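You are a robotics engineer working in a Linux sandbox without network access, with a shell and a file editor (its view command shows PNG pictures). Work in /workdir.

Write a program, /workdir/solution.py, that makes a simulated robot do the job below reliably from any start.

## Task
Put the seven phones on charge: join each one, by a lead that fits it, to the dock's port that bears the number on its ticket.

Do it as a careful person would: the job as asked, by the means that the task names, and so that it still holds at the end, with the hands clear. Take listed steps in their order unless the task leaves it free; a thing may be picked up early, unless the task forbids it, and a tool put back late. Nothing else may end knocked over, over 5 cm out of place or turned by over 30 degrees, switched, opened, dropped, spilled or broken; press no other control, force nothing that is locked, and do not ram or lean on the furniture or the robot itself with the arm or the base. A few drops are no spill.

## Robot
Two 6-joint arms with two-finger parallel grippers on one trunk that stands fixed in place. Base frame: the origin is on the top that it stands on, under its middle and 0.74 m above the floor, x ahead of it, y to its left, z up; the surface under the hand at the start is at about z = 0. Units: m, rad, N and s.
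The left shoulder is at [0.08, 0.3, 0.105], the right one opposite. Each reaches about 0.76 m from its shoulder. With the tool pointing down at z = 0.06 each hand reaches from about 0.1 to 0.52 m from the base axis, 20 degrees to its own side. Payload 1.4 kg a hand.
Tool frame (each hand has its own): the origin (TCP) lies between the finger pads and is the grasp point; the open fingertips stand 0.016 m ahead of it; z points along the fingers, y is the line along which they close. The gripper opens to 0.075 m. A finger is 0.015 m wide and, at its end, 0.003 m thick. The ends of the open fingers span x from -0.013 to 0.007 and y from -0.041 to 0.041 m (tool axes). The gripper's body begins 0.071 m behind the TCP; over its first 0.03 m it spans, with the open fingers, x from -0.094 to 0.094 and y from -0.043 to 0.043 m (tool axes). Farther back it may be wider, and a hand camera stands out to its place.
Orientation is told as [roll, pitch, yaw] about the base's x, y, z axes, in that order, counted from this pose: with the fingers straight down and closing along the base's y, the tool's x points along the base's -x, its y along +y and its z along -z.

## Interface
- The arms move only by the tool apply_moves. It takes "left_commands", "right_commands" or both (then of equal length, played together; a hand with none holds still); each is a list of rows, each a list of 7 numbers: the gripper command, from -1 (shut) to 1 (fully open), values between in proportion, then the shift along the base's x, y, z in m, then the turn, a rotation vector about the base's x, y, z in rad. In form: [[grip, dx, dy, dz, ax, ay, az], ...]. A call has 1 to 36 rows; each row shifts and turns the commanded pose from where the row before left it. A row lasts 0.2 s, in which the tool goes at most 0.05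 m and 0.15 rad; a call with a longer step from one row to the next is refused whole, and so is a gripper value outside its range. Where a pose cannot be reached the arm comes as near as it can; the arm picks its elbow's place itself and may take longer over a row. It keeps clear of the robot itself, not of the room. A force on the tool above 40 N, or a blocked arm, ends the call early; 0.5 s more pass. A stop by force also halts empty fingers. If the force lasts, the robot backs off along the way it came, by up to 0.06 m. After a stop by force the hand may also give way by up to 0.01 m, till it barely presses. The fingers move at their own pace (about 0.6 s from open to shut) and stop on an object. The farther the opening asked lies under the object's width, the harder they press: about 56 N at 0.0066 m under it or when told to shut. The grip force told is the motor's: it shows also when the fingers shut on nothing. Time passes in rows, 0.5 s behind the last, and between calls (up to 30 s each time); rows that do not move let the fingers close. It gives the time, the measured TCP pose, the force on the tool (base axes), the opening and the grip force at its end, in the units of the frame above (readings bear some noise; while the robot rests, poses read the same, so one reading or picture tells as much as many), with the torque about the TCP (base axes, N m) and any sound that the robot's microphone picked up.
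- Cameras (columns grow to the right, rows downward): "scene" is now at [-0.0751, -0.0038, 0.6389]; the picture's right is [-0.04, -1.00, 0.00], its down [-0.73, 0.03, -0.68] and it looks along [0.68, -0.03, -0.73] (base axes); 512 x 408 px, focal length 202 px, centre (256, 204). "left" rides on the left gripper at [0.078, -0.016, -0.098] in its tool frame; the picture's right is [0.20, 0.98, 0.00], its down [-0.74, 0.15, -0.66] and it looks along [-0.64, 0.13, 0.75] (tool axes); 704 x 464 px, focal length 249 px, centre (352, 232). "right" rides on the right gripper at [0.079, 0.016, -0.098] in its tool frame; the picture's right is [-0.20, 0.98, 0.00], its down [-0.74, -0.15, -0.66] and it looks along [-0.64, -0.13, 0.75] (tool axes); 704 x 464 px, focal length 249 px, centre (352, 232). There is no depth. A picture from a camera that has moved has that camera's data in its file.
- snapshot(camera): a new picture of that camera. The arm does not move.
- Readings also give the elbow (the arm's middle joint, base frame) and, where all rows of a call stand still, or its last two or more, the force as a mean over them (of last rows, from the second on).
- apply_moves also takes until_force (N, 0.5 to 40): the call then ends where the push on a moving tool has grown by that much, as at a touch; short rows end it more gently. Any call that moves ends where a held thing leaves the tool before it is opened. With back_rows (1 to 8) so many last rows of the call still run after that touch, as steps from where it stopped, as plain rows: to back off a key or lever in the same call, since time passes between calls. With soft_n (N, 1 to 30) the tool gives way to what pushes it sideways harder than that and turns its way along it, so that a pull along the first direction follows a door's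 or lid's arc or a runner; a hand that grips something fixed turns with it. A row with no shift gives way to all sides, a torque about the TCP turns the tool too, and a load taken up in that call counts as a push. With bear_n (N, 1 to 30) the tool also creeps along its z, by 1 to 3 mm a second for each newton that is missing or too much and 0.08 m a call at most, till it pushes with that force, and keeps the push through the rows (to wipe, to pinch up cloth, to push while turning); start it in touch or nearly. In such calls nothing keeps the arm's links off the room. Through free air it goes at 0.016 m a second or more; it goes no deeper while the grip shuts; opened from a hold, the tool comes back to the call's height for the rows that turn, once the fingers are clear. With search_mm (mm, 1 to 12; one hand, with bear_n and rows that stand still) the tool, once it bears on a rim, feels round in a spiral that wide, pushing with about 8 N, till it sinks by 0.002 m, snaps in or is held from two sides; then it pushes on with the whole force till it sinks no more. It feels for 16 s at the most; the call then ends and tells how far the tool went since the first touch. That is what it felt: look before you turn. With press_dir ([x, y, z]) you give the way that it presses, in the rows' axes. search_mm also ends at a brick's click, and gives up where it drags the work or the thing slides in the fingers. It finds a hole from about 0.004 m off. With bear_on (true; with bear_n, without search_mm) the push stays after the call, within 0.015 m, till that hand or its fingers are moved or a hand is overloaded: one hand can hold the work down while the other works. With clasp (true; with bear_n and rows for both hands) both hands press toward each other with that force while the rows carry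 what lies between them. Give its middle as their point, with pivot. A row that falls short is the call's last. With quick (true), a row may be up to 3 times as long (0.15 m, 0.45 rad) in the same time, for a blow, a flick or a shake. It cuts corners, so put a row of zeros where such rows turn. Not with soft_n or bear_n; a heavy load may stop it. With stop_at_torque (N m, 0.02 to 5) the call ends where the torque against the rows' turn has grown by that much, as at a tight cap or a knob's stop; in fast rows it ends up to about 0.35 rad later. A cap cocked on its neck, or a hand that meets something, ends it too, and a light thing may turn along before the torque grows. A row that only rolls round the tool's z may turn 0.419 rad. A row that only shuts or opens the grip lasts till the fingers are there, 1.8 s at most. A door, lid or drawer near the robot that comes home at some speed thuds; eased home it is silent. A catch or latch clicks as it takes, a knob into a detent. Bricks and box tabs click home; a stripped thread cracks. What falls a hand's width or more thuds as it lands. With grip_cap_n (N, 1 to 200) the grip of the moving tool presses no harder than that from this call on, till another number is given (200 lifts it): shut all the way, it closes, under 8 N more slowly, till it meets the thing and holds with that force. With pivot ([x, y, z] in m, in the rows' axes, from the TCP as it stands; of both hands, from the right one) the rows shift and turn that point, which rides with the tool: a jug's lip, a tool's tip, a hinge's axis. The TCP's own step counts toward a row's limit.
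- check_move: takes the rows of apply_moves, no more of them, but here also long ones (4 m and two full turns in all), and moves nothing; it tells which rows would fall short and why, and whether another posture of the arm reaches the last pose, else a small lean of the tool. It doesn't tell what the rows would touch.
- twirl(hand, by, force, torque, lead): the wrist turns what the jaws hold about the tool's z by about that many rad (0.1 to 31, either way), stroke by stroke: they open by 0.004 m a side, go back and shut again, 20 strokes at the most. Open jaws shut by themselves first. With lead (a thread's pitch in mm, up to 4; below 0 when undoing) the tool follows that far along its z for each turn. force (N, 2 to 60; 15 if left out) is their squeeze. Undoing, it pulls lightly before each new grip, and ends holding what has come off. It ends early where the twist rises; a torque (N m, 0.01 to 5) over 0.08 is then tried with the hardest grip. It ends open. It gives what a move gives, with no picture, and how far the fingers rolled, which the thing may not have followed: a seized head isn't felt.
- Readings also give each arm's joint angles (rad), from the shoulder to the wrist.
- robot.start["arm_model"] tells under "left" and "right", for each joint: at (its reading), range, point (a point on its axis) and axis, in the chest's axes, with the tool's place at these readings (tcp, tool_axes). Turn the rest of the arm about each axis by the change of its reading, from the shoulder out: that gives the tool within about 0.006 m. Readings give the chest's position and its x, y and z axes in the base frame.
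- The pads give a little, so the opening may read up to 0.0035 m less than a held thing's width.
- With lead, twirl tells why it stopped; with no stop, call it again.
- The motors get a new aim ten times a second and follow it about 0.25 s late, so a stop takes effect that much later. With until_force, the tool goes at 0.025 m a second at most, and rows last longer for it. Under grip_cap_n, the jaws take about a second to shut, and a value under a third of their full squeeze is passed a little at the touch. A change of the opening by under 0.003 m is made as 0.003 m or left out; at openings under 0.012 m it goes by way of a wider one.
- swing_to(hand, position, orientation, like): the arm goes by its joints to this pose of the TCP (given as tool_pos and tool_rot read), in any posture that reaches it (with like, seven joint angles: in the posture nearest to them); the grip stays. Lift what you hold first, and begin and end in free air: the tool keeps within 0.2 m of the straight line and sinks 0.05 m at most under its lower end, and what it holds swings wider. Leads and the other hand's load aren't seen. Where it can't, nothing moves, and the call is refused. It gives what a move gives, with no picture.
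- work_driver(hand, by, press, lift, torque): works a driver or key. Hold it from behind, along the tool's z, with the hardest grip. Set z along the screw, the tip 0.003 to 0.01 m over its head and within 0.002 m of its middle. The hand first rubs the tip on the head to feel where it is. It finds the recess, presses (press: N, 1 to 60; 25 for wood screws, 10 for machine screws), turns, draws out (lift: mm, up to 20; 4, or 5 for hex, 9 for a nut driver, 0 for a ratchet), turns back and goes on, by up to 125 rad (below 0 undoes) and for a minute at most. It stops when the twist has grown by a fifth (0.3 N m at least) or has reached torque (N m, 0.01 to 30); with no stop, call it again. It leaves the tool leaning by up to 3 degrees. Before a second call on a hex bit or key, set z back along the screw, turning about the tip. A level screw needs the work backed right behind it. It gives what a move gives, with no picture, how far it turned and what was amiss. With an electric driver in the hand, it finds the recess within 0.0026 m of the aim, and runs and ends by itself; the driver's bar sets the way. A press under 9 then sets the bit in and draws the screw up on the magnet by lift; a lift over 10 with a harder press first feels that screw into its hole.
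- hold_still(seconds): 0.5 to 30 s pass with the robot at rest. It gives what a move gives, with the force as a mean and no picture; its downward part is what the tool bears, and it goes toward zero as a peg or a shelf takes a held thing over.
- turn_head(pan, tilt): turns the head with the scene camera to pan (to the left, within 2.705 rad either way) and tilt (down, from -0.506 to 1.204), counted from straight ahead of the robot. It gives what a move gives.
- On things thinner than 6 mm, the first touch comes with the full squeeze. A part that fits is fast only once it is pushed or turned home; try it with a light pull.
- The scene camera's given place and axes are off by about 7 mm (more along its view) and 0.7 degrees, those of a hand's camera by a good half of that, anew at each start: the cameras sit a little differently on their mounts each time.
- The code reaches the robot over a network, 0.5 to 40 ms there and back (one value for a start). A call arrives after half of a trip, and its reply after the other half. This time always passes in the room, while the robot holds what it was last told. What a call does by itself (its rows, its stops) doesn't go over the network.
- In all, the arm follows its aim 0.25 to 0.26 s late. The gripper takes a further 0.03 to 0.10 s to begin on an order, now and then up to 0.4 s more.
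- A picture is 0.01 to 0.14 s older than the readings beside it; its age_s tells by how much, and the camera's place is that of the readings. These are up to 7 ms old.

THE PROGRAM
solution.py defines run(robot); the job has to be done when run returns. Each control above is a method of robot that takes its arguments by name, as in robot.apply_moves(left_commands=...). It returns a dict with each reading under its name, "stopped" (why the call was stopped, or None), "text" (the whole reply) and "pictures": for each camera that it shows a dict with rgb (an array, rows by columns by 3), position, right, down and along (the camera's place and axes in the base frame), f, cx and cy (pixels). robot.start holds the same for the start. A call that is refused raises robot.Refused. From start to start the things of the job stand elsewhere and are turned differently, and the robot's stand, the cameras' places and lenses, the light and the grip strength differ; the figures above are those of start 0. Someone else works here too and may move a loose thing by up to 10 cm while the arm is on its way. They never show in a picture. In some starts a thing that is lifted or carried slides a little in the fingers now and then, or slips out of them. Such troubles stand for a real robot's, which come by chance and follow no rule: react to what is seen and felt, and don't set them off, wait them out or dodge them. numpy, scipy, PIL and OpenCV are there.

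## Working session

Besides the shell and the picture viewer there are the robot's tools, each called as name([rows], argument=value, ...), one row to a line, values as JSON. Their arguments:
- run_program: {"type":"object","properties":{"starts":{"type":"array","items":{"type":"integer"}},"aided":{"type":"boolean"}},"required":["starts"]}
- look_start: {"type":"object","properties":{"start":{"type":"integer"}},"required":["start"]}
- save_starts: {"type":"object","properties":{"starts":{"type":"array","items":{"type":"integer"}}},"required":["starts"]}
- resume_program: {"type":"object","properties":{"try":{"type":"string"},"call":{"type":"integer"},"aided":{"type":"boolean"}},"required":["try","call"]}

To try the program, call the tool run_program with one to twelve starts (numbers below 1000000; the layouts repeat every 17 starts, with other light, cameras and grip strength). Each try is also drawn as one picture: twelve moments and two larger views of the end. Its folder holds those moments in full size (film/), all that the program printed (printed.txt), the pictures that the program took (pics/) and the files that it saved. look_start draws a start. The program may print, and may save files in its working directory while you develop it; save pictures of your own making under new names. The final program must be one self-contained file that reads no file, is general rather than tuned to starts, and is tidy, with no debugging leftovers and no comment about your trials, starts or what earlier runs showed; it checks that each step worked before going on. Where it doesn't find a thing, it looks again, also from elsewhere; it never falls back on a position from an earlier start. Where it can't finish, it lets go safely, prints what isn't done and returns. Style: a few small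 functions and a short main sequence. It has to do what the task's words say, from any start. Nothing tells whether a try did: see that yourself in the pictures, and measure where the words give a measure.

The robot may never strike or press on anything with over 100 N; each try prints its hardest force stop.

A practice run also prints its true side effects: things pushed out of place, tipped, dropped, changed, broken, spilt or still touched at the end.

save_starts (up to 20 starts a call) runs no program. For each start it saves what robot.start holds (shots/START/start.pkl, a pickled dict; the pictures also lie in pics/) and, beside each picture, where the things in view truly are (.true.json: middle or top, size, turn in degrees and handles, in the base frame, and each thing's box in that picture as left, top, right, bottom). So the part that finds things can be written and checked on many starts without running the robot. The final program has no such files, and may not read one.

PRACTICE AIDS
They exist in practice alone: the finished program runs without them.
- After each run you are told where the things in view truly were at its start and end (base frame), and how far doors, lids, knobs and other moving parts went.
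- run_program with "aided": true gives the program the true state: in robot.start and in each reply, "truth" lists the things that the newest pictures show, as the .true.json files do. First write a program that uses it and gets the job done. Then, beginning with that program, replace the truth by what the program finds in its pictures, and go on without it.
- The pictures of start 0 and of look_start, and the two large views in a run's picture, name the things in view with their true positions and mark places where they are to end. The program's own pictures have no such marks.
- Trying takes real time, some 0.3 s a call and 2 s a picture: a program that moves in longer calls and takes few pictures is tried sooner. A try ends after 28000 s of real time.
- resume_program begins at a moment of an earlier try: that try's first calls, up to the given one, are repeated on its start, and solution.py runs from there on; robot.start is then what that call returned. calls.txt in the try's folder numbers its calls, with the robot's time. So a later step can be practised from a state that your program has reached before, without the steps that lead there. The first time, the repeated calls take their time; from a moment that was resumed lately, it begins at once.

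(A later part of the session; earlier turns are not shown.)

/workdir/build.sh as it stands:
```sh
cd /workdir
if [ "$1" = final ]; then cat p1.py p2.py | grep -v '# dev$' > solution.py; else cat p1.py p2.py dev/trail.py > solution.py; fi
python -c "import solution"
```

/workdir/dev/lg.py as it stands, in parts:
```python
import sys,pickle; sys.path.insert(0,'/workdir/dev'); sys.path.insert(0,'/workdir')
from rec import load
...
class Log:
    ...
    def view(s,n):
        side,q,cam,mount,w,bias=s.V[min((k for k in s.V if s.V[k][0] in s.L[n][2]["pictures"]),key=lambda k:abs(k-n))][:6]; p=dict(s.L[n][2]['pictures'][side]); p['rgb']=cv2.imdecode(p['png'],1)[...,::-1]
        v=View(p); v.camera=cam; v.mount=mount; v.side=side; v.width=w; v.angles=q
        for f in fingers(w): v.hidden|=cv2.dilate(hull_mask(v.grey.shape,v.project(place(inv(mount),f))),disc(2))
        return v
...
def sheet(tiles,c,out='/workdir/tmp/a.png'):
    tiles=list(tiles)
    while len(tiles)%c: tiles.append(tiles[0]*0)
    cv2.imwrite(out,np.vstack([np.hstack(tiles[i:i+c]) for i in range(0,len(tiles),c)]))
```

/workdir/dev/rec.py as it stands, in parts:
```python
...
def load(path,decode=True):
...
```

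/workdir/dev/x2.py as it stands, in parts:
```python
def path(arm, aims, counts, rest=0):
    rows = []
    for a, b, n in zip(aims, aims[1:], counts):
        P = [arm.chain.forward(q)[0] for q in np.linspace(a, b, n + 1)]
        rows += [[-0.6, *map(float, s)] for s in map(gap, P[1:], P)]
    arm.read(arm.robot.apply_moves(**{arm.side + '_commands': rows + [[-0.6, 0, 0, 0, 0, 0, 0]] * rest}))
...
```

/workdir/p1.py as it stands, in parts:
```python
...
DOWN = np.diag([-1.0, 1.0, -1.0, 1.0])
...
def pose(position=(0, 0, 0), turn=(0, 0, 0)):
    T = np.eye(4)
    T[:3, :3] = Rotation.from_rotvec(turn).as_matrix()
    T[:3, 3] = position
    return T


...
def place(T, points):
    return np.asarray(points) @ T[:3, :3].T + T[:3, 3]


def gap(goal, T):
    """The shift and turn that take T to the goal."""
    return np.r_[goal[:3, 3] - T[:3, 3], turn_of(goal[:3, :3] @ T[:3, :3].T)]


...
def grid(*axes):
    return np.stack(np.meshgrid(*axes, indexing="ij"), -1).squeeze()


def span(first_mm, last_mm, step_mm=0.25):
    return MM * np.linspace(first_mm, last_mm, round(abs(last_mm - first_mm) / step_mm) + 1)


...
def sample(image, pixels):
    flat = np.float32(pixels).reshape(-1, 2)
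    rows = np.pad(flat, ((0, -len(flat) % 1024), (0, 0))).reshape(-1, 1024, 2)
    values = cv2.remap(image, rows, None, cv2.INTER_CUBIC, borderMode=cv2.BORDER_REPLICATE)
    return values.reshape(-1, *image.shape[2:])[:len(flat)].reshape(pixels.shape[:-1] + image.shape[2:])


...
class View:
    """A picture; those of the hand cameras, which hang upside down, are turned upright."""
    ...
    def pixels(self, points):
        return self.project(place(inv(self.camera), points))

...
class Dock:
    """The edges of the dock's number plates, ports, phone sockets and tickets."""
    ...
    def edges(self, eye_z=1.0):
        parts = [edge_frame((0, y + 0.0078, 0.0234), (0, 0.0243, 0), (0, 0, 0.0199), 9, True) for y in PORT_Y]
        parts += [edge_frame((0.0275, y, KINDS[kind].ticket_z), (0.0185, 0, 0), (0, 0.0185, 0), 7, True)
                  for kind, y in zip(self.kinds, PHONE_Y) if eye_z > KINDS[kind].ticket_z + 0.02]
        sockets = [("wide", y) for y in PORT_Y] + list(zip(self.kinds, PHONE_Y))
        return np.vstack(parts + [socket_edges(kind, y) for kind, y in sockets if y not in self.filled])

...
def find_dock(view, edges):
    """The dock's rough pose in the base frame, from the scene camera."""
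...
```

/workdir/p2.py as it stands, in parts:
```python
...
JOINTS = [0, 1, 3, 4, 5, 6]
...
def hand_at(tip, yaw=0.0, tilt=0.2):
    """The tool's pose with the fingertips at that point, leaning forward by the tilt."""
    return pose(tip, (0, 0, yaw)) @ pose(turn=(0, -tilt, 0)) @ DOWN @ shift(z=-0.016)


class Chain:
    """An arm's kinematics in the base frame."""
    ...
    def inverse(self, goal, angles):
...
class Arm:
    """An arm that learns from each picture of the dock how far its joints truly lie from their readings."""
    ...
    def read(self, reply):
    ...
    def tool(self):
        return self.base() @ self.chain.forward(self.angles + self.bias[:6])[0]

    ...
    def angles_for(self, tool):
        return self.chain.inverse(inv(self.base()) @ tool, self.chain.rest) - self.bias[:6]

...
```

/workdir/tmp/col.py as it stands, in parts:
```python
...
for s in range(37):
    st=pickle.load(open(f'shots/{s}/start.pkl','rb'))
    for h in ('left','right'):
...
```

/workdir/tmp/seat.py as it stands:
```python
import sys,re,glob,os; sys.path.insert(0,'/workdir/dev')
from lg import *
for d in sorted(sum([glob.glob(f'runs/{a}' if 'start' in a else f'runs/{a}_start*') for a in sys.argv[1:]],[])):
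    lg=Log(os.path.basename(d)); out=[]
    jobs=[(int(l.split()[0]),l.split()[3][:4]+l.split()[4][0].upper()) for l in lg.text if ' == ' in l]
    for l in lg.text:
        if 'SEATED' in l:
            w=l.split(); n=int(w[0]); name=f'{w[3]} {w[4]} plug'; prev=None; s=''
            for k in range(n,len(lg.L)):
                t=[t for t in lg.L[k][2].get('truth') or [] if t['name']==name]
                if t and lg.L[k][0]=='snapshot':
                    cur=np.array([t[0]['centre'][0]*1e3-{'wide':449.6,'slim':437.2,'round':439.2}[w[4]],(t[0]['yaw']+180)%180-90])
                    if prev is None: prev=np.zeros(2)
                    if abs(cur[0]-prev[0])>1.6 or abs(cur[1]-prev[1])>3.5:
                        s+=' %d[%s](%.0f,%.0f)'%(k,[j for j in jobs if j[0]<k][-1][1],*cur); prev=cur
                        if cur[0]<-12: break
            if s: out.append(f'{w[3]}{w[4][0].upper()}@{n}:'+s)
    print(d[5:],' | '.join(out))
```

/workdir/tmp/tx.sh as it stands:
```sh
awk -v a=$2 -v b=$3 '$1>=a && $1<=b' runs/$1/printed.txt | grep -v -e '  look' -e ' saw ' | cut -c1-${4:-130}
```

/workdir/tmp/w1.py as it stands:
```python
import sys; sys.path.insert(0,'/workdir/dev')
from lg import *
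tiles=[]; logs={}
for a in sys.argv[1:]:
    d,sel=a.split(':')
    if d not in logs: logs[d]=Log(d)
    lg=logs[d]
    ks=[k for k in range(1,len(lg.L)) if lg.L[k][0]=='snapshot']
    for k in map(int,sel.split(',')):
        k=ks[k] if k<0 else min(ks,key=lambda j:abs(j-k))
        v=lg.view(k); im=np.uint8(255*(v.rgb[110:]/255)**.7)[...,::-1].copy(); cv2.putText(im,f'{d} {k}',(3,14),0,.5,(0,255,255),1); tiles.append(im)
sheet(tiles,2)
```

View /workdir/runs/020_start4/film.png

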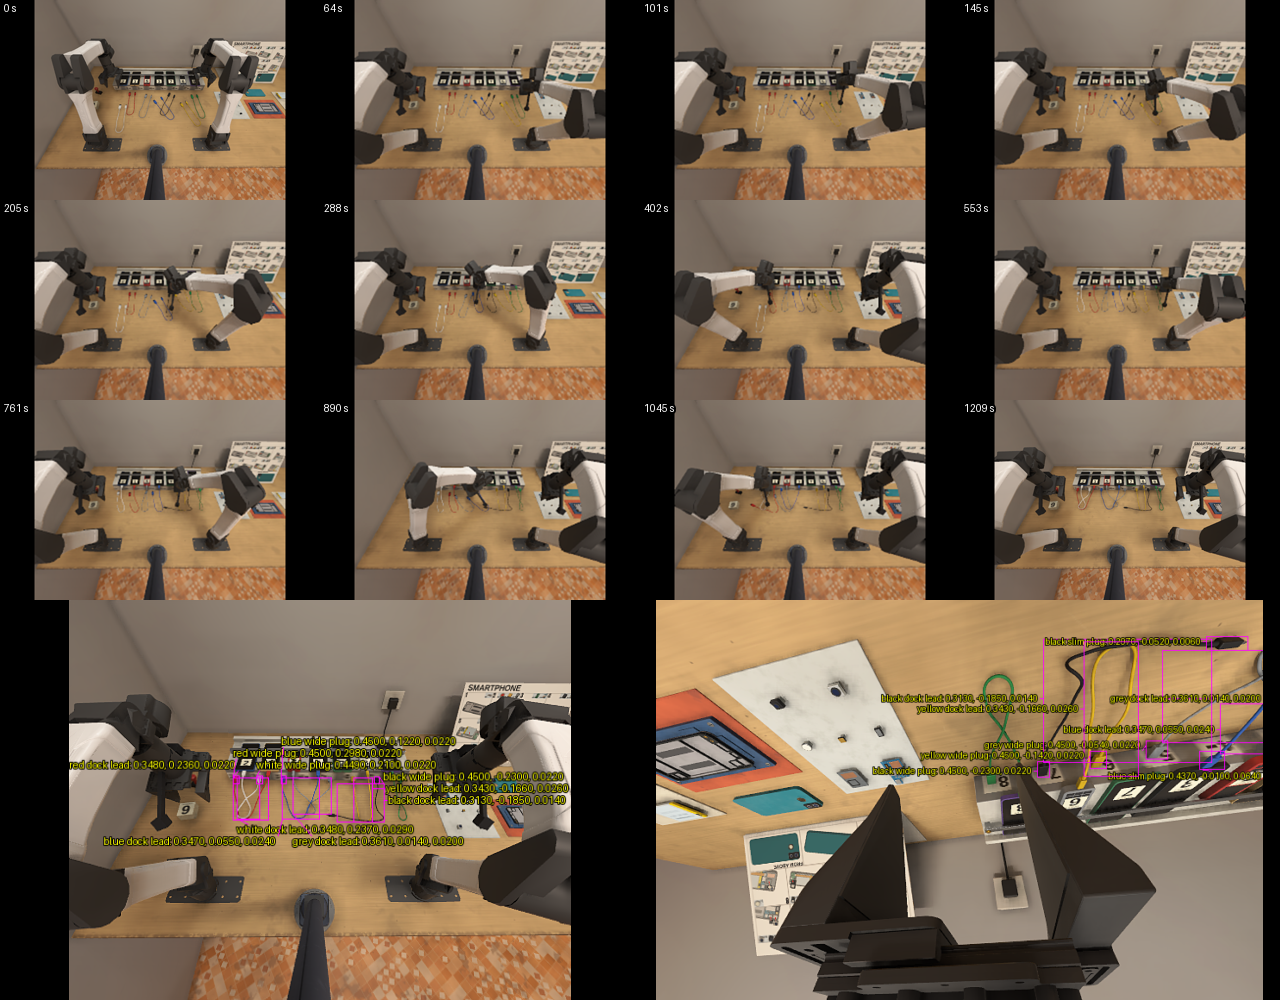

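```bash
cd /workdir && python tmp/w1.py 020_start4:7,11,15,19,-4,-3,-2,-1
```

```text
(no output)
```

View /workdir/tmp/a.png

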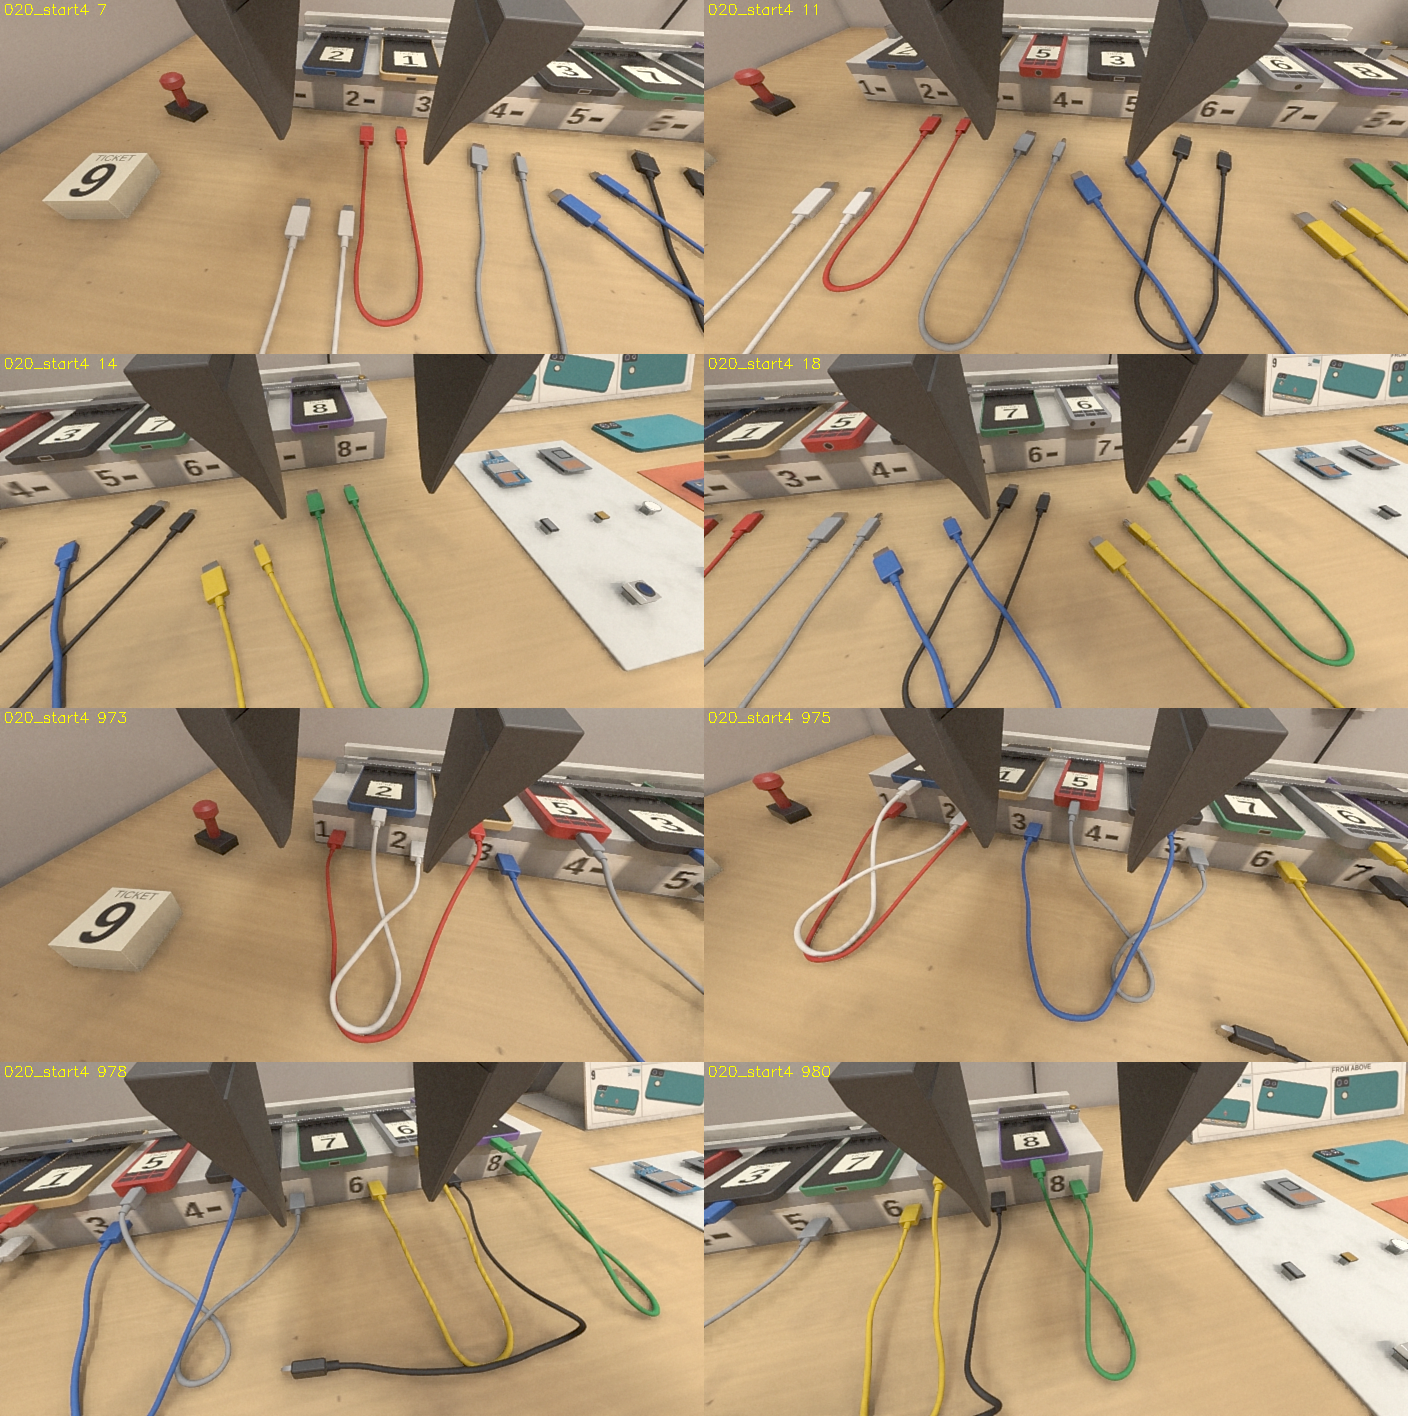

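```bash
cd /workdir && bash build.sh && cat > tmp/lay17.py <<'E'
import sys,pickle,json,glob; sys.path.insert(0,'/workdir/dev')
from lg import *
tiles=[]
for s in range(17):
    st=pickle.load(open(f'shots/{s}/start.pkl','rb'))
    v=View(st['pictures']['scene'],1)
    d=find_dock(View(st['pictures']['scene'],1),Dock().edges())
    pts=place(d,grid(span(20,-330,1.6),span(450,-450,1.6),0.003))
    im=np.uint8(np.clip(sample(v.rgb,v.pixels(pts)),0,255))
    for side in ('left','right'):
        h=View(st['pictures'][side]); at=h.pixels(pts)
    im=np.uint8(255*(im/255)**.7)[...,::-1].copy(); cv2.putText(im,f'{s} {d[1,3]:.2f}',(3,14),0,.5,(0,255,255),1); tiles.append(im)
sheet(tiles,3)
E
python tmp/lay17.py
```

```text
(no output)
```

View /workdir/tmp/a.png

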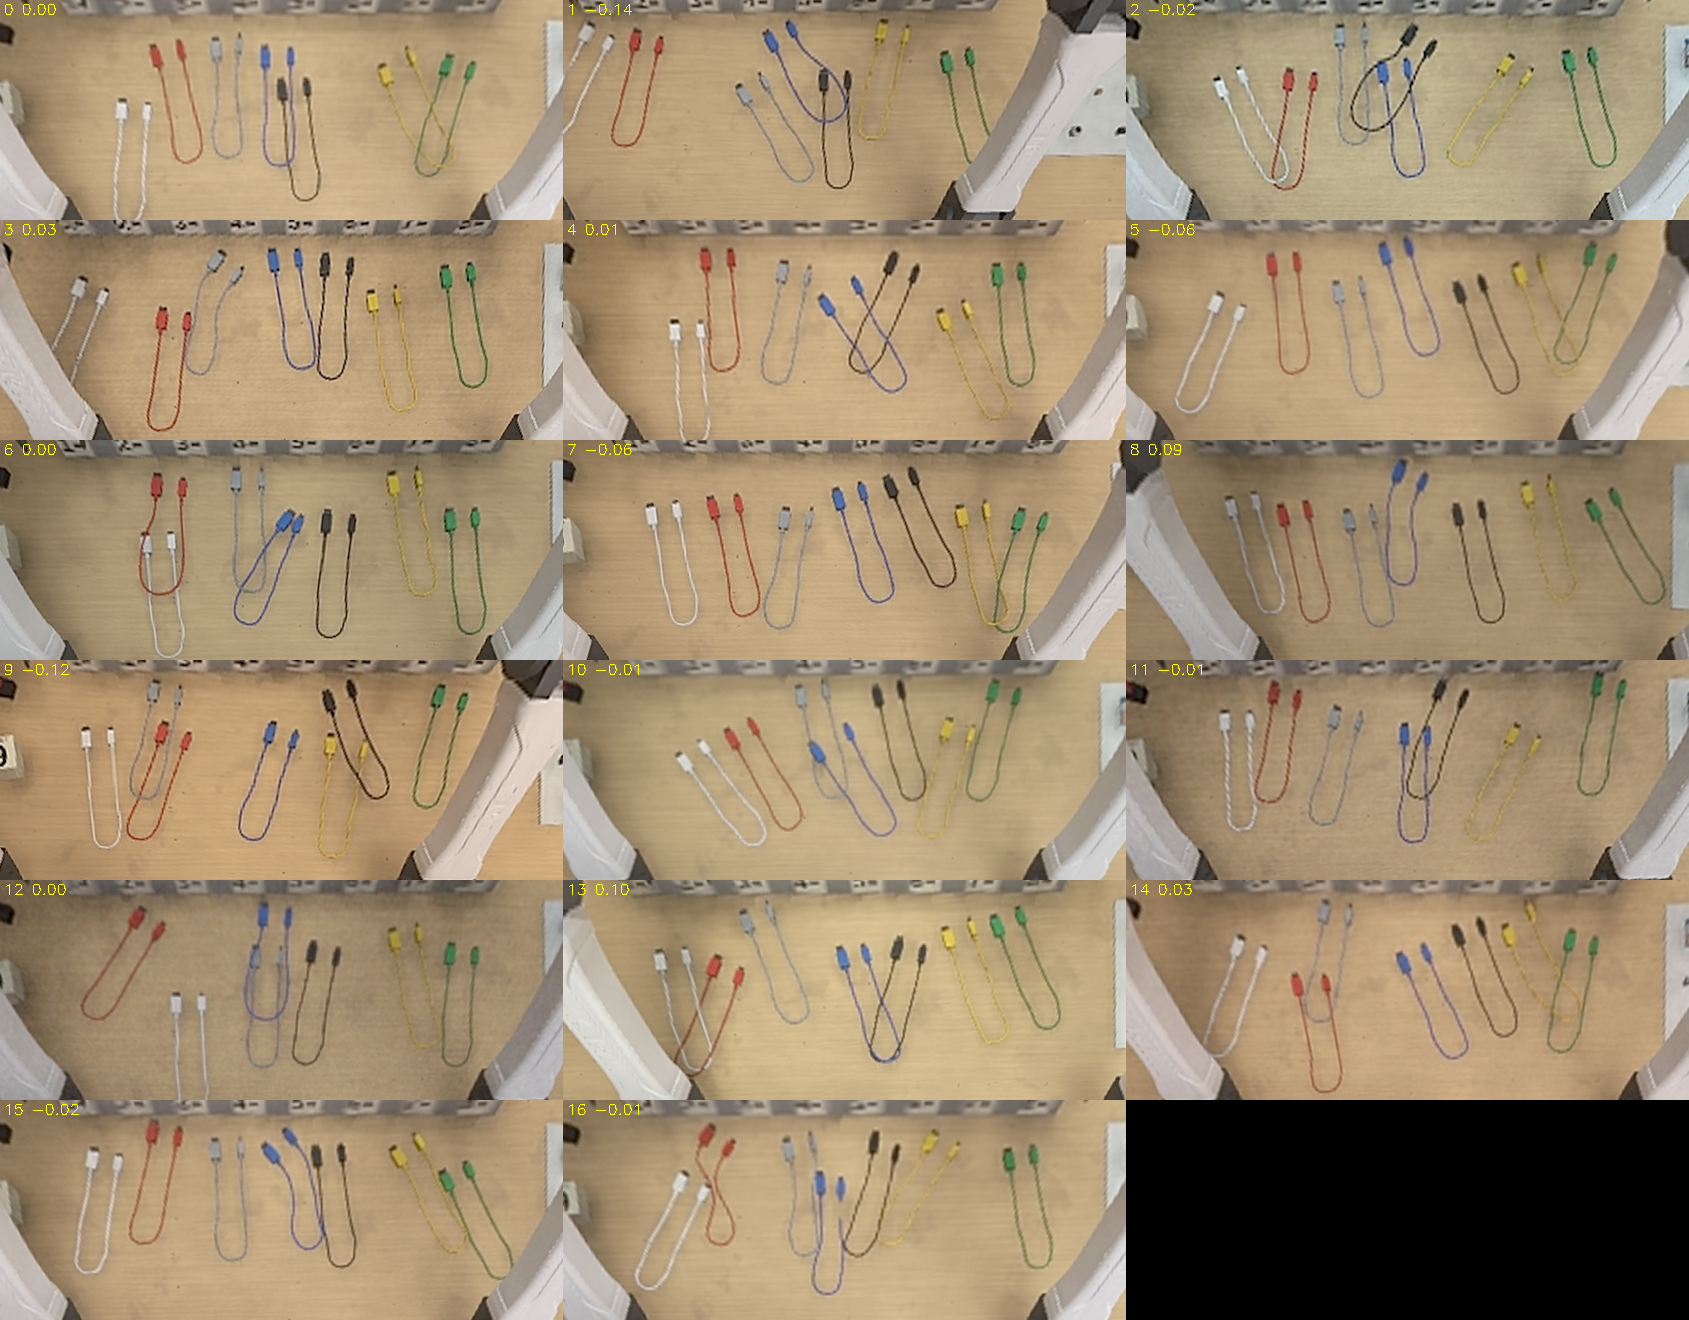

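```bash
cd /workdir && cat > tmp/tm.py <<'E'
import sys; sys.path.insert(0,'/workdir/dev')
from lg import *
for d in sys.argv[1:]:
    L=Log(d).L; rows=calls=snaps=0; ws=wm=0; t=0; other=[]
    for a,b in zip(L,L[1:]):
        w=b[2]['wall']-a[2]['wall']
        if b[0]=='snapshot': snaps+=1; ws+=w
        else:
            n=len(b[1].get('left_commands') or b[1].get('right_commands')); calls+=1; rows+=n; wm+=w
            other.append(b[2]['t']-t-0.2*n-0.5); t=b[2]['t']
    other=np.array(other)
    print(d,'t',t,'calls',calls,'rows',rows,'snaps',snaps,'wall snap',round(ws),'wall move',round(wm),'other',other.sum().round(),np.percentile(other,[10,50,75,90,97]).round(2),'big',other[other>1.5].sum().round(),(other>1.5).sum(), list(L[5][2]['pictures']),list(L[4][2]['pictures']))
E
python tmp/tm.py 020_start4 020_start8 019_start5; nproc; bash tmp/tx.sh 020_start4 95 140 170
```

```text
020_start4 t 1209.1 calls 603 rows 3463 snaps 378 wall snap 481 wall move 2368 other 215.0 [0.  0.1 0.2 0.9 2.6] big 113.0 30 ['left'] []
020_start8 t 1155.2 calls 574 rows 3323 snaps 363 wall snap 439 wall move 2372 other 204.0 [-0.   0.1  0.2  0.9  2.6] big 118.0 34 ['left'] []
019_start5 t 156.2 calls 72 rows 354 snaps 44 wall snap 48 wall move 220 other 49.0 [0.  0.1 0.3 1.4 2.2] big 34.0 7 ['left'] []
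2
95 145s    lag [1. -0.2 -0.6 0. 0.1 -0.2]
96 146s    lag [-0.9 0.4 -2.2 -0.3 0.2 0.1]
97 146s   nose 1.0 width 0.0079 true None
98 148s    lag [0.5 0.7 -0.4 0.2 -0.6 0.2]
101 150s    go 2 [-14.7 0.9 -1.1 -0.1 0.1 0.4] true None [-1. 0.1 0.4]
103 152s    go 1 [-5.1 1. 1.2 0.2 -0.1 0.1] true None [-1.3 0. -0.3]
105 154s    go 4 [-8.1 -0.1 -0.3 0.1 -0. 0.1] true None [-1.2 -1.6 0.]
107 156s    go 3 [-6.5 13.5 0.8 0. -0.2 0.1] true None [-2.1 -0.8 -0.2]
109 159s    go 2 [-6. 14. 1.3 -0. -0.1 0.] true None [-1.4 -0.9 -1.1]
111 162s    go 3 [1.2 13.4 0.3 -0. -0.1 0.] true None [-1. -0.1 0.2]
113 163s    go 14 [1.3 13.6 0.3 -0.2 0.2 0.1] true None [-0.5 -0.2 1.7]
115 167s    go 13 [1.2 13.7 0.7 -0.2 0.2 0.1] true None [-0.8 0.7 1.4]
115 167s   probe round right [-6. 1. 1.3 -0.1] [1.2 0.4 0.3 -0.1] [1.3 0.6 0.3 0.2] [1.2 0.7 0.7 0.2]
117 169s    go 3 [-6.2 -0. 0.7 0. -0. 0.] true None [-1.4 -0.5 -1.2]
117 169s   peck [-0. 0.]
119 172s    go 14 [2.3 0. -0.2 -0.2 0.6 0.3] true None [-0.6 -0.6 0.6]
121 174s    go 41 [3.9 0. -0.1 -0.2 0.4 0.1] true None [-5.1 1.6 0.6]
123 176s    go 66 [5.6 0.1 -0.2 -0.3 0.2 0.1] true None [-12. -1.2 -2.7]
125 177s    go 86 [6.4 0.1 -0.2 -0.4 0.2 0.1] true None [-13.7 -0.6 0.2]
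126 179s !! right heard: snap
127 179s    go 100 [10.8 0.1 -0.2 -0.3 -0.1 -0.2] true None [-15.2 -1. -3.]
129 183s    go 12 [10.4 0.1 -0.1 -0.3 0.3 0.2] true None [0.8 0.8 0.6]
129 183s SEATED yellow round
133 187s == black slim try 1 [-55 -115 -23] to [-13 -88 0] q1.26 ('right', 0, 19, True)
```

```bash
cd /workdir && python tmp/seat.py 020; python - <<'E'
import re,glob,numpy as np
R=[]
for d in glob.glob('runs/020_start*'):
    T=open(d+'/printed.txt').read()
    for part in T.split(' == ')[1:]:
        L=part.split('\n')
        if 'True' not in L[0]: continue
        for l in L:
            if ' held [' in l:
                v=np.array(re.search(r'\[(.*?)\]',l).group(1).split(),float); z=float(l.split('tip z')[1].split()[0])*1e3
                if z<20: R.append([('left' in L[0]),'wide' in L[0],*v,z])
R=np.array(R); np.set_printoptions(precision=1,suppress=True,linewidth=200)
for s in (0,1):
  for w in (0,1):
    r=R[(R[:,0]==s)&(R[:,1]==w)][:,2:]; print(s,w,len(r),np.median(r,0),r.std(0),'y',np.percentile(r[:,1],[0,5,95,100]))
E
```

```text
020_start1 yellowR@119: 962[yellW](-2,1) | whiteS@382: 789[redW](-1,-12) 819[redW](-2,-7)
020_start10 blueS@211: 236[greyR](-1,6) 696[greyW](-1,2) 704[greyW](-1,-4) | greyR@301: 667[greyW](-1,4) 672[greyW](-1,0) | whiteS@400: 830[redW](-1,-5) | blackW@574: 598[yellW](-3,-12)
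020_start11 
020_start2 
020_start3 blackS@163: 471[blacW](-1,4) 511[yellW](-1,8) 514[yellW](-1,14) 517[yellW](-1,6) 526[yellW](-2,12) 553[yellW](-2,6) | blueS@212: 685[blueW](-2,10) | greyW@673: 695[blueW](-1,-4)
020_start4 blackS@179: 461[blacW](-1,10) 567[yellW](-100,74) | greyR@287: 676[greyW](-2,1)
020_start5 blackS@174: 444[blacW](-2,8) 527[yellW](-2,17) 547[yellW](-2,4) | greyR@266: 716[blueW](-2,-2) | blackW@498: 522[yellW](-3,-11) | greyW@646: 716[blueW](-2,-10) 718[blueW](-3,-16)
020_start6 
020_start7 blackS@167: 589[yellW](-0,4) 1007[yellW](-0,0) | blackW@535: 589[yellW](-2,-11) 615[yellW](-160,-62) | greyW@688: 712[blueW](-2,-5)
020_start8 greyW@702: 724[blueW](-3,-11)
0 0 43 [ 13.7  -0.7 -27.9   0.   41.7   0.    3.3] [2.  1.3 1.  0.3 0.3 0.2 1.7] y [-4.2 -2.6  1.3  2.3]
0 1 42 [ 16.1  -1.5 -30.3  -0.2  41.8   0.    3.8] [3.6 1.9 1.1 0.4 0.6 0.2 2.7] y [-7.3 -4.5  1.4  2.3]
1 0 32 [ 14.1   0.7 -27.9   0.1  41.6   0.1   3.5] [1.  1.3 0.7 0.3 0.2 0.2 0.5] y [-2.4 -1.9  2.3  2.9]
1 1 33 [ 17.   -0.1 -30.9  -0.1  41.6   0.    3.8] [1.5 2.2 0.9 0.4 0.3 0.3 1.1] y [-7.4 -3.2  2.8  3.9]
```

```bash
cd /workdir && cat > tmp/r2.py <<'E'
import sys,pickle; sys.path.insert(0,'/workdir/dev')
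from lg import *
st=pickle.load(open('shots/0/start.pkl','rb')); c=Chain(st,'left'); np.set_printoptions(precision=2); print(c.limits.T)
print('park',c.inverse(hand_at((0.25,0.33,0.17),tilt=0.3),c.rest))
for z in (0,0.045,0.105):
  for tilt in (0.72,0.45,0.2,0):
    print(z,tilt,[(x,*c.inverse(hand_at((x,0.3,z),0,tilt),c.rest)[1:4].round(2).tolist()) for x in (0.22,0.25,0.28,0.31,0.34)])
E
python tmp/r2.py; grep -h "reach" runs/020_start*/printed.txt | sed 's/^[0-9]* [0-9]*s//; s/[0-9.]\+/N/g' | sort | uniq -c | sort -rn | head; python - <<'E'
import sys; sys.path.insert(0,'/workdir/dev')
from lg import *
np.set_printoptions(precision=2)
for d,ks in (('020_start7',(318,887,889,892,901,917,950)),('020_start11',range(425,436))):
    L=Log(d).L
    for k in ks:
        r=L[k][2]
        if L[k][0]=='apply_moves':
            s='left' if 'left_commands' in L[k][1] else 'right'
            print(d,k,s,np.array(r[s+'_tool_pos']),np.array(r[s+'_tool_rot']),np.array(r[s+'_joint angles'])[JOINTS],[l[:230] for l in r['text'].split('\n') if 'reach' in l])
E
```

```text
[[-2.58 -1.54  0.03 -1.54  0.03 -2.06]
 [ 3.02  2.06  3.05  1.54  3.11  2.06]]
park [-0.17 -0.39  1.88  1.35  1.52 -0.16]
0 0.72 [(0.22, -1.21, 2.93, 0.7), (0.25, -0.95, 2.91, 0.47), (0.28, -0.72, 2.86, 0.28), (0.31, -0.52, 2.79, 0.15), (0.34, -0.35, 2.71, 0.06)]
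0 0.45 [(0.22, -0.75, 2.75, 0.68), (0.25, -0.57, 2.69, 0.57), (0.28, -0.41, 2.61, 0.48), (0.31, -0.26, 2.53, 0.43), (0.34, -0.13, 2.43, 0.4)]
0 0.2 [(0.22, -0.41, 2.57, 0.78), (0.25, -0.27, 2.48, 0.72), (0.28, -0.14, 2.38, 0.69), (0.31, -0.02, 2.28, 0.68), (0.34, 0.09, 2.16, 0.69)]
0 0 [(0.22, -0.16, 2.42, 0.88), (0.25, -0.04, 2.32, 0.87), (0.28, 0.07, 2.2, 0.87), (0.31, 0.18, 2.08, 0.89), (0.34, 0.28, 1.95, 0.91)]
0.045 0.72 [(0.22, -1.16, 2.75, 0.83), (0.25, -0.97, 2.73, 0.66), (0.28, -0.79, 2.7, 0.51), (0.31, -0.61, 2.64, 0.39), (0.34, -0.46, 2.57, 0.31)]
0.045 0.45 [(0.22, -0.77, 2.58, 0.88), (0.25, -0.62, 2.53, 0.78), (0.28, -0.47, 2.46, 0.7), (0.31, -0.34, 2.38, 0.64), (0.34, -0.21, 2.29, 0.61)]
0.045 0.2 [(0.22, -0.46, 2.42, 0.98), (0.25, -0.33, 2.34, 0.93), (0.28, -0.2, 2.25, 0.9), (0.31, -0.08, 2.15, 0.88), (0.34, 0.03, 2.04, 0.87)]
0.045 0 [(0.22, -0.23, 2.29, 1.09), (0.25, -0.11, 2.19, 1.07), (0.28, 0.0, 2.08, 1.06), (0.31, 0.12, 1.96, 1.07), (0.34, 0.23, 1.83, 1.09)]
0.105 0.72 [(0.22, -1.06, 2.49, 0.99), (0.25, -0.92, 2.48, 0.86), (0.28, -0.78, 2.46, 0.75), (0.31, -0.64, 2.41, 0.65), (0.34, -0.51, 2.35, 0.57)]
0.105 0.45 [(0.22, -0.74, 2.33, 1.1), (0.25, -0.61, 2.29, 1.02), (0.28, -0.49, 2.23, 0.95), (0.31, -0.36, 2.16, 0.89), (0.34, -0.24, 2.08, 0.86)]
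0.105 0.2 [(0.22, -0.47, 2.18, 1.23), (0.25, -0.35, 2.11, 1.18), (0.28, -0.23, 2.03, 1.14), (0.31, -0.11, 1.93, 1.12), (0.34, 0.0, 1.83, 1.11)]
0.105 0 [(0.22, -0.26, 2.07, 1.34), (0.25, -0.14, 1.98, 1.31), (0.28, -0.03, 1.87, 1.3), (0.31, 0.08, 1.75, 1.3), (0.34, 0.2, 1.62, 1.32)]
    216  !! right right hand out of reach, approached as far as the arm can: row N (row N: the arm would meet the robot's body; short by N m and N rad)
      1  !! left left hand out of reach, approached as far as the arm can: row N (row N: the arm can't take that pose from this posture; short by N m and N rad)
020_start7 318 left [0.42 0.12 0.07] [ 0.07 -0.69 -0.09] [0.56 0.15 1.97 0.41 1.93 0.39] ["left hand out of reach, approached as far as the arm can: row 1 (row 1: the arm can't take that pose from this posture; short by 0.0 m and 0.052 rad)"]
020_start7 887 right [ 0.24 -0.18  0.09] [-0.01 -0.58  0.61] [ 0.59 -0.63  2.46  0.72  1.58 -0.02] ["right hand out of reach, approached as far as the arm can: row 9 (row 9: the arm would meet the robot's body; short by 0.007 m and 0.035 rad)"]
020_start7 889 right [ 0.24 -0.18  0.09] [-0.02 -0.59  0.62] [ 0.6  -0.64  2.48  0.71  1.58 -0.02] ["right hand out of reach, approached as far as the arm can: row 1 (row 1: the arm would meet the robot's body; short by 0.008 m and 0.017 rad)"]
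020_start7 892 right [ 0.24 -0.18  0.09] [-0.02 -0.59  0.62] [ 0.6  -0.64  2.48  0.71  1.58 -0.02] ["right hand out of reach, approached as far as the arm can: row 2 (row 2: the arm would meet the robot's body; short by 0.003 m and 0.0 rad)"]
020_start7 901 right [ 0.22 -0.19  0.09] [-0.02 -0.46  0.57] [ 0.61 -0.58  2.41  0.85  1.61  0.03] ["right hand out of reach, approached as far as the arm can: row 9 (row 9: the arm would meet the robot's body; short by 0.027 m and 0.052 rad)"]
020_start7 917 right [ 0.24 -0.18  0.08] [-0.02 -0.61  0.58] [ 0.6  -0.64  2.52  0.65  1.6   0.02] ["right hand out of reach, approached as far as the arm can: row 1 (row 1: the arm would meet the robot's body; short by 0.009 m and 0.017 rad)"]
020_start7 950 right [ 0.24 -0.18  0.07] [-0.03 -0.65  0.58] [ 0.63 -0.68  2.6   0.58  1.62  0.04] ["right hand out of reach, approached as far as the arm can: row 1 (row 1: the arm would meet the robot's body; short by 0.034 m and 0.0 rad)"]
020_start11 425 right [ 0.33 -0.29  0.03] [ 0.07 -0.52 -0.59] [ 0.13 -0.2   2.42  0.48  1.85  0.64] []
020_start11 426 right [ 0.3  -0.31  0.03] [ 0.04 -0.52 -0.33] [ 0.02 -0.39  2.56  0.46  1.7   0.3 ] []
020_start11 427 right [ 0.27 -0.32  0.03] [ 0.04 -0.53 -0.14] [-0.1  -0.54  2.62  0.53  1.55  0.03] ["right hand out of reach, approached as far as the arm can: row 4 (row 4: the arm would meet the robot's body; short by 0.007 m and 0.07 rad)"]
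020_start11 428 right [ 0.27 -0.32  0.02] [ 0.04 -0.53 -0.13] [-0.11 -0.53  2.67  0.47  1.55  0.02] []
020_start11 429 right [ 0.27 -0.32  0.02] [ 0.04 -0.52 -0.13] [-0.11 -0.53  2.67  0.47  1.55  0.02] []
020_start11 430 right [ 0.27 -0.32  0.02] [ 0.04 -0.53 -0.13] [-0.11 -0.54  2.67  0.48  1.55  0.02] ["right hand out of reach, approached as far as the arm can: row 1 (row 1: the arm would meet the robot's body; short by 0.03 m and 0.0 rad)"]
020_start11 431 right [ 0.27 -0.32  0.03] [ 0.04 -0.53 -0.13] [-0.11 -0.54  2.66  0.5   1.54  0.02] ["right hand out of reach, approached as far as the arm can: row 1 (row 1: the arm would meet the robot's body; short by 0.03 m and 0.035 rad)"]
020_start11 433 right [ 0.27 -0.32  0.03] [ 0.04 -0.53 -0.13] [-0.11 -0.54  2.66  0.5   1.54  0.02] ["right hand out of reach, approached as far as the arm can: row 1 (row 1: the arm would meet the robot's body; short by 0.032 m and 0.035 rad)"]
020_start11 435 right [ 0.27 -0.32  0.03] [ 0.04 -0.53 -0.13] [-0.11 -0.54  2.66  0.5   1.54  0.02] ["right hand out of reach, approached as far as the arm can: row 1 (row 1: the arm would meet the robot's body; short by 0.031 m and 0.035 rad)"]
```

```bash
cd /workdir && cat > dev/x5.py <<'E'

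def run(robot):
    import re
    np.set_printoptions(precision=2)
    for side,sg in (('right',-1),('left',1)):
        arm=Arm(robot,side,Dock()); now=arm.tool()
        for y in (0.42,0.3,0.2,0.1):
            for z,tilt in ((0.0,0.72),(0.045,0.72),(0.02,0.45),(0.105,0.4),(0.105,0.2)):
                xs=np.arange(0.38,0.15,-0.015); P=[now]+[hand_at((x,y*sg,z),0,tilt) for x in xs]
                r=robot.check_move(**{side+'_commands':[[1,*map(float,gap(b,a))] for a,b in zip(P,P[1:])]})
                m=re.search(r'row (\d+):',r['text'])
                if m:
                    k=int(m.group(1)); print(side,y,z,tilt,'first bad x',round(xs[k-1],3),arm.angles_for(P[k])[:4],r['text'][m.end():][:30])
                else: print(side,y,z,tilt,'ok',arm.angles_for(P[-1])[:4],r['text'][:40])
E
cat p1.py p2.py dev/trail.py dev/x5.py > solution.py
```

```text
(no output)
```

run_program(starts=[11], aided=true)

```text
start 11: the program ran to its end; ended at 1 s after 40 calls; force stops 0; side effects: none; picture: runs/021_start11/film.png
truly, at the start (base frame, m): white dock lead middle [0.278, 0.266, 0.002]; white wide plug middle [0.383, 0.289, 0.004], turned -87.0 degrees; white slim plug middle [0.382, 0.248, 0.004], turned -92.0 degrees; red dock lead middle [0.32, 0.207, 0.002]; red wide plug middle [0.428, 0.209, 0.004], turned -99.0 degrees; red slim plug middle [0.417, 0.171, 0.004], turned -99.0 degrees; grey dock lead middle [0.281, 0.116, 0.002]; grey wide plug middle [0.387, 0.11, 0.004], turned -105.0 degrees; grey round plug middle [0.379, 0.07, 0.005], turned -105.0 degrees; blue dock lead middle [0.252, -0.018, 0.003]; blue wide plug middle [0.358, -0.003, 0.004], turned -92.0 degrees; black dock lead middle [0.325, -0.045, 0.002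]; black wide plug middle [0.43, -0.062, 0.004], turned -113.0 degrees; black slim plug middle [0.416, -0.1, 0.004], turned -111.0 degrees; yellow dock lead middle [0.253, -0.15, 0.002]; yellow wide plug middle [0.355, -0.179, 0.004], turned -117.0 degrees
truly, at the end (base frame, m): white dock lead middle [0.278, 0.266, 0.002]; white wide plug middle [0.383, 0.289, 0.004], turned -87.0 degrees; white slim plug middle [0.382, 0.248, 0.004], turned -92.0 degrees; red dock lead middle [0.32, 0.207, 0.002]; red wide plug middle [0.428, 0.209, 0.004], turned -99.0 degrees; red slim plug middle [0.417, 0.171, 0.004], turned -99.0 degrees; grey dock lead middle [0.281, 0.116, 0.002]; grey wide plug middle [0.387, 0.11, 0.004], turned -105.0 degrees; grey round plug middle [0.379, 0.07, 0.005], turned -105.0 degrees; blue dock lead middle [0.252, -0.018, 0.003]; blue wide plug middle [0.358, -0.003, 0.004], turned -92.0 degrees; black dock lead middle [0.325, -0.045, 0.002]; black wide plug middle [0.43, -0.062, 0.004], turned -113.0 degrees; black slim plug middle [0.416, -0.1, 0.004], turned -111.0 degrees; yellow dock lead middle [0.253, -0.15, 0.002]; yellow wide plug middle [0.355, -0.179, 0.004], turned -117.0 degrees
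4 first bad x 0.185 [-0.   -0.83  2.34  1.23]  the arm would meet the robot'
right 0.3 0.105 0.2 first bad x 0.155 [-0.   -0.73  2.29  1.39]  the arm would meet the robot'
right 0.2 0.0 0.72 first bad x 0.23 [ 0.88 -0.68  2.81  0.5 ]  the arm would meet the robot'
right 0.2 0.045 0.72 first bad x 0.155 [ 1.49 -0.73  2.61  1.2 ]  the arm would meet the robot'
right 0.2 0.02 0.45 ok [ 1.07 -0.72  2.64  0.99] every row is in reach
right 0.2 0.105 0.4 ok [ 1.   -0.67  2.28  1.31] every row is in reach
right 0.2 0.105 0.2 ok [ 0.78 -0.55  2.22  1.33] every row is in reach
right 0.1 0.0 0.72 ok [ 1.53 -0.16  2.49  0.77] every row is in reach
right 0.1 0.045 0.72 ok [ 1.53 -0.24  2.36  0.99] every row is in reach
right 0.1 0.02 0.45 ok [ 1.3  -0.23  2.38  0.86] every row is in reach
right 0.1 0.105 0.4 ok [ 1.26 -0.27  2.07  1.22] every row is in reach
right 0.1 0.105 0.2 ok [ 1.1  -0.21  2.01  1.25] every row is in reach
left 0.42 0.0 0.72 first bad x 0.245 [-0.89 -0.52  2.75  0.4 ]  the arm would meet the robot'
left 0.42 0.045 0.72 ok [-1.51 -0.62  2.57  1.14] every row is in reach
left 0.42 0.02 0.45 ok [-1.14 -0.61  2.6   0.95] every row is in reach
left 0.42 0.105 0.4 ok [-1.08 -0.59  2.25  1.29] every row is in reach
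left 0.42 0.105 0.2 ok [-0.87 -0.48  2.19  1.31] every row is in reach
left 0.3 0.0 0.72 first bad x 0.245 [ 0.   -1.    2.91  0.51]  the arm would meet the robot'
left 0.3 0.045 0.72 first bad x 0.275 [ 0.   -0.82  2.7   0.54]  the arm would meet the robot'
left 0.3 0.02 0.45 first bad x 0.26 [ 0.   -0.54  2.6   0.64]  the arm would meet the robot'
left 0.3 0.105 0.4 first bad x 0.185 [ 0.   -0.83  2.34  1.23]  the arm would meet the robot'
left 0.3 0.105 0.2 ok [ 0.   -0.73  2.29  1.39] every row is in reach
left 0.2 0.0 0.72 first bad x 0.23 [ 0.88 -0.68  2.81  0.5 ]  the arm would meet the robot'
left 0.2 0.045 0.72 first bad x 0.155 [ 1.49 -0.73  2.61  1.2 ]  the arm would meet the robot'
left 0.2 0.02 0.45 ok [ 1.07 -0.72  2.64  0.99] every row is in reach
left 0.2 0.105 0.4 ok [ 1.   -0.67  2.28  1.31] every row is in reach
left 0.2 0.105 0.2 ok [ 0.78 -0.55  2.22  1.33] every row is in reach
left 0.1 0.0 0.72 ok [ 1.53 -0.16  2.49  0.78] every row is in reach
left 0.1 0.045 0.72 ok [ 1.53 -0.24  2.36  0.99] every row is in reach
left 0.1 0.02 0.45 ok [ 1.3  -0.23  2.38  0.86] every row is in reach
left 0.1 0.105 0.4 ok [ 1.26 -0.27  2.07  1.22] every row is in reach
left 0.1 0.105 0.2 ok [ 1.1  -0.21  2.01  1.25] every row is in reach
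```

```bash
cd /workdir && bash build.sh && python - <<'E'
import sys; sys.path.insert(0,'/workdir/dev')
from lg import *
np.set_printoptions(precision=3)
cam=np.array([0.079,0.016,-0.098])
def rep(T,tag):
    c=place(T,cam)-(0.08,-0.3,0); print(tag,'cam r %.3f z %.3f'%(norm(c[:2]),c[2]),c)
for l in open('runs/021_start11/printed.txt'):
    w=l.split()
    if w[0]=='right':
        x=float(w[7]) if w[4]=='first' else 0.155
        rep(hand_at((x,-float(w[1]),float(w[2])),0,float(w[3])),' '.join(w[1:5])+f' {x}')
for d,ks in (('020_start7',(887,889,901,917,950)),('020_start11',(427,430))):
    L=Log(d).L
    for k in ks:
        r=L[k][2]; rep(pose(r['right_tool_pos'],Rotation.from_euler('xyz',r['right_tool_rot']).as_rotvec())@DOWN,k)
rep(hand_at((0.25,-0.33,0.17),tilt=0.3),'park')
E
```

```text
0.42 0.0 0.72 first 0.245 cam r 0.108 z 0.034 [ 0.03  -0.104  0.034]
0.42 0.045 0.72 ok 0.155 cam r 0.120 z 0.079 [-0.06  -0.104  0.079]
0.42 0.02 0.45 ok 0.155 cam r 0.114 z 0.088 [-0.046 -0.104  0.088]
0.42 0.105 0.4 ok 0.155 cam r 0.112 z 0.179 [-0.042 -0.104  0.179]
0.42 0.105 0.2 ok 0.155 cam r 0.107 z 0.201 [-0.025 -0.104  0.201]
0.3 0.0 0.72 first 0.245 cam r 0.034 z 0.034 [0.03  0.016 0.034]
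0.3 0.045 0.72 first 0.275 cam r 0.063 z 0.079 [0.06  0.016 0.079]
0.3 0.02 0.45 first 0.26 cam r 0.061 z 0.088 [0.059 0.016 0.088]
0.3 0.105 0.4 first 0.185 cam r 0.020 z 0.179 [-0.012  0.016  0.179]
0.3 0.105 0.2 first 0.155 cam r 0.030 z 0.201 [-0.025  0.016  0.201]
0.2 0.0 0.72 first 0.23 cam r 0.117 z 0.034 [0.015 0.116 0.034]
0.2 0.045 0.72 first 0.155 cam r 0.130 z 0.079 [-0.06   0.116  0.079]
0.2 0.02 0.45 ok 0.155 cam r 0.125 z 0.088 [-0.046  0.116  0.088]
0.2 0.105 0.4 ok 0.155 cam r 0.123 z 0.179 [-0.042  0.116  0.179]
0.2 0.105 0.2 ok 0.155 cam r 0.119 z 0.201 [-0.025  0.116  0.201]
0.1 0.0 0.72 ok 0.155 cam r 0.224 z 0.034 [-0.06   0.216  0.034]
0.1 0.045 0.72 ok 0.155 cam r 0.224 z 0.079 [-0.06   0.216  0.079]
0.1 0.02 0.45 ok 0.155 cam r 0.221 z 0.088 [-0.046  0.216  0.088]
0.1 0.105 0.4 ok 0.155 cam r 0.220 z 0.179 [-0.042  0.216  0.179]
0.1 0.105 0.2 ok 0.155 cam r 0.217 z 0.201 [-0.025  0.216  0.201]
887 cam r 0.080 z 0.125 [0.049 0.063 0.125]
889 cam r 0.079 z 0.123 [0.048 0.063 0.123]
901 cam r 0.070 z 0.138 [0.036 0.06  0.138]
917 cam r 0.083 z 0.111 [0.049 0.067 0.111]
950 cam r 0.083 z 0.096 [0.046 0.069 0.096]
427 cam r 0.076 z 0.079 [0.075 0.011 0.079]
430 cam r 0.072 z 0.067 [0.071 0.01  0.067]
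park cam r 0.062 z 0.256 [ 0.061 -0.014  0.256]
```

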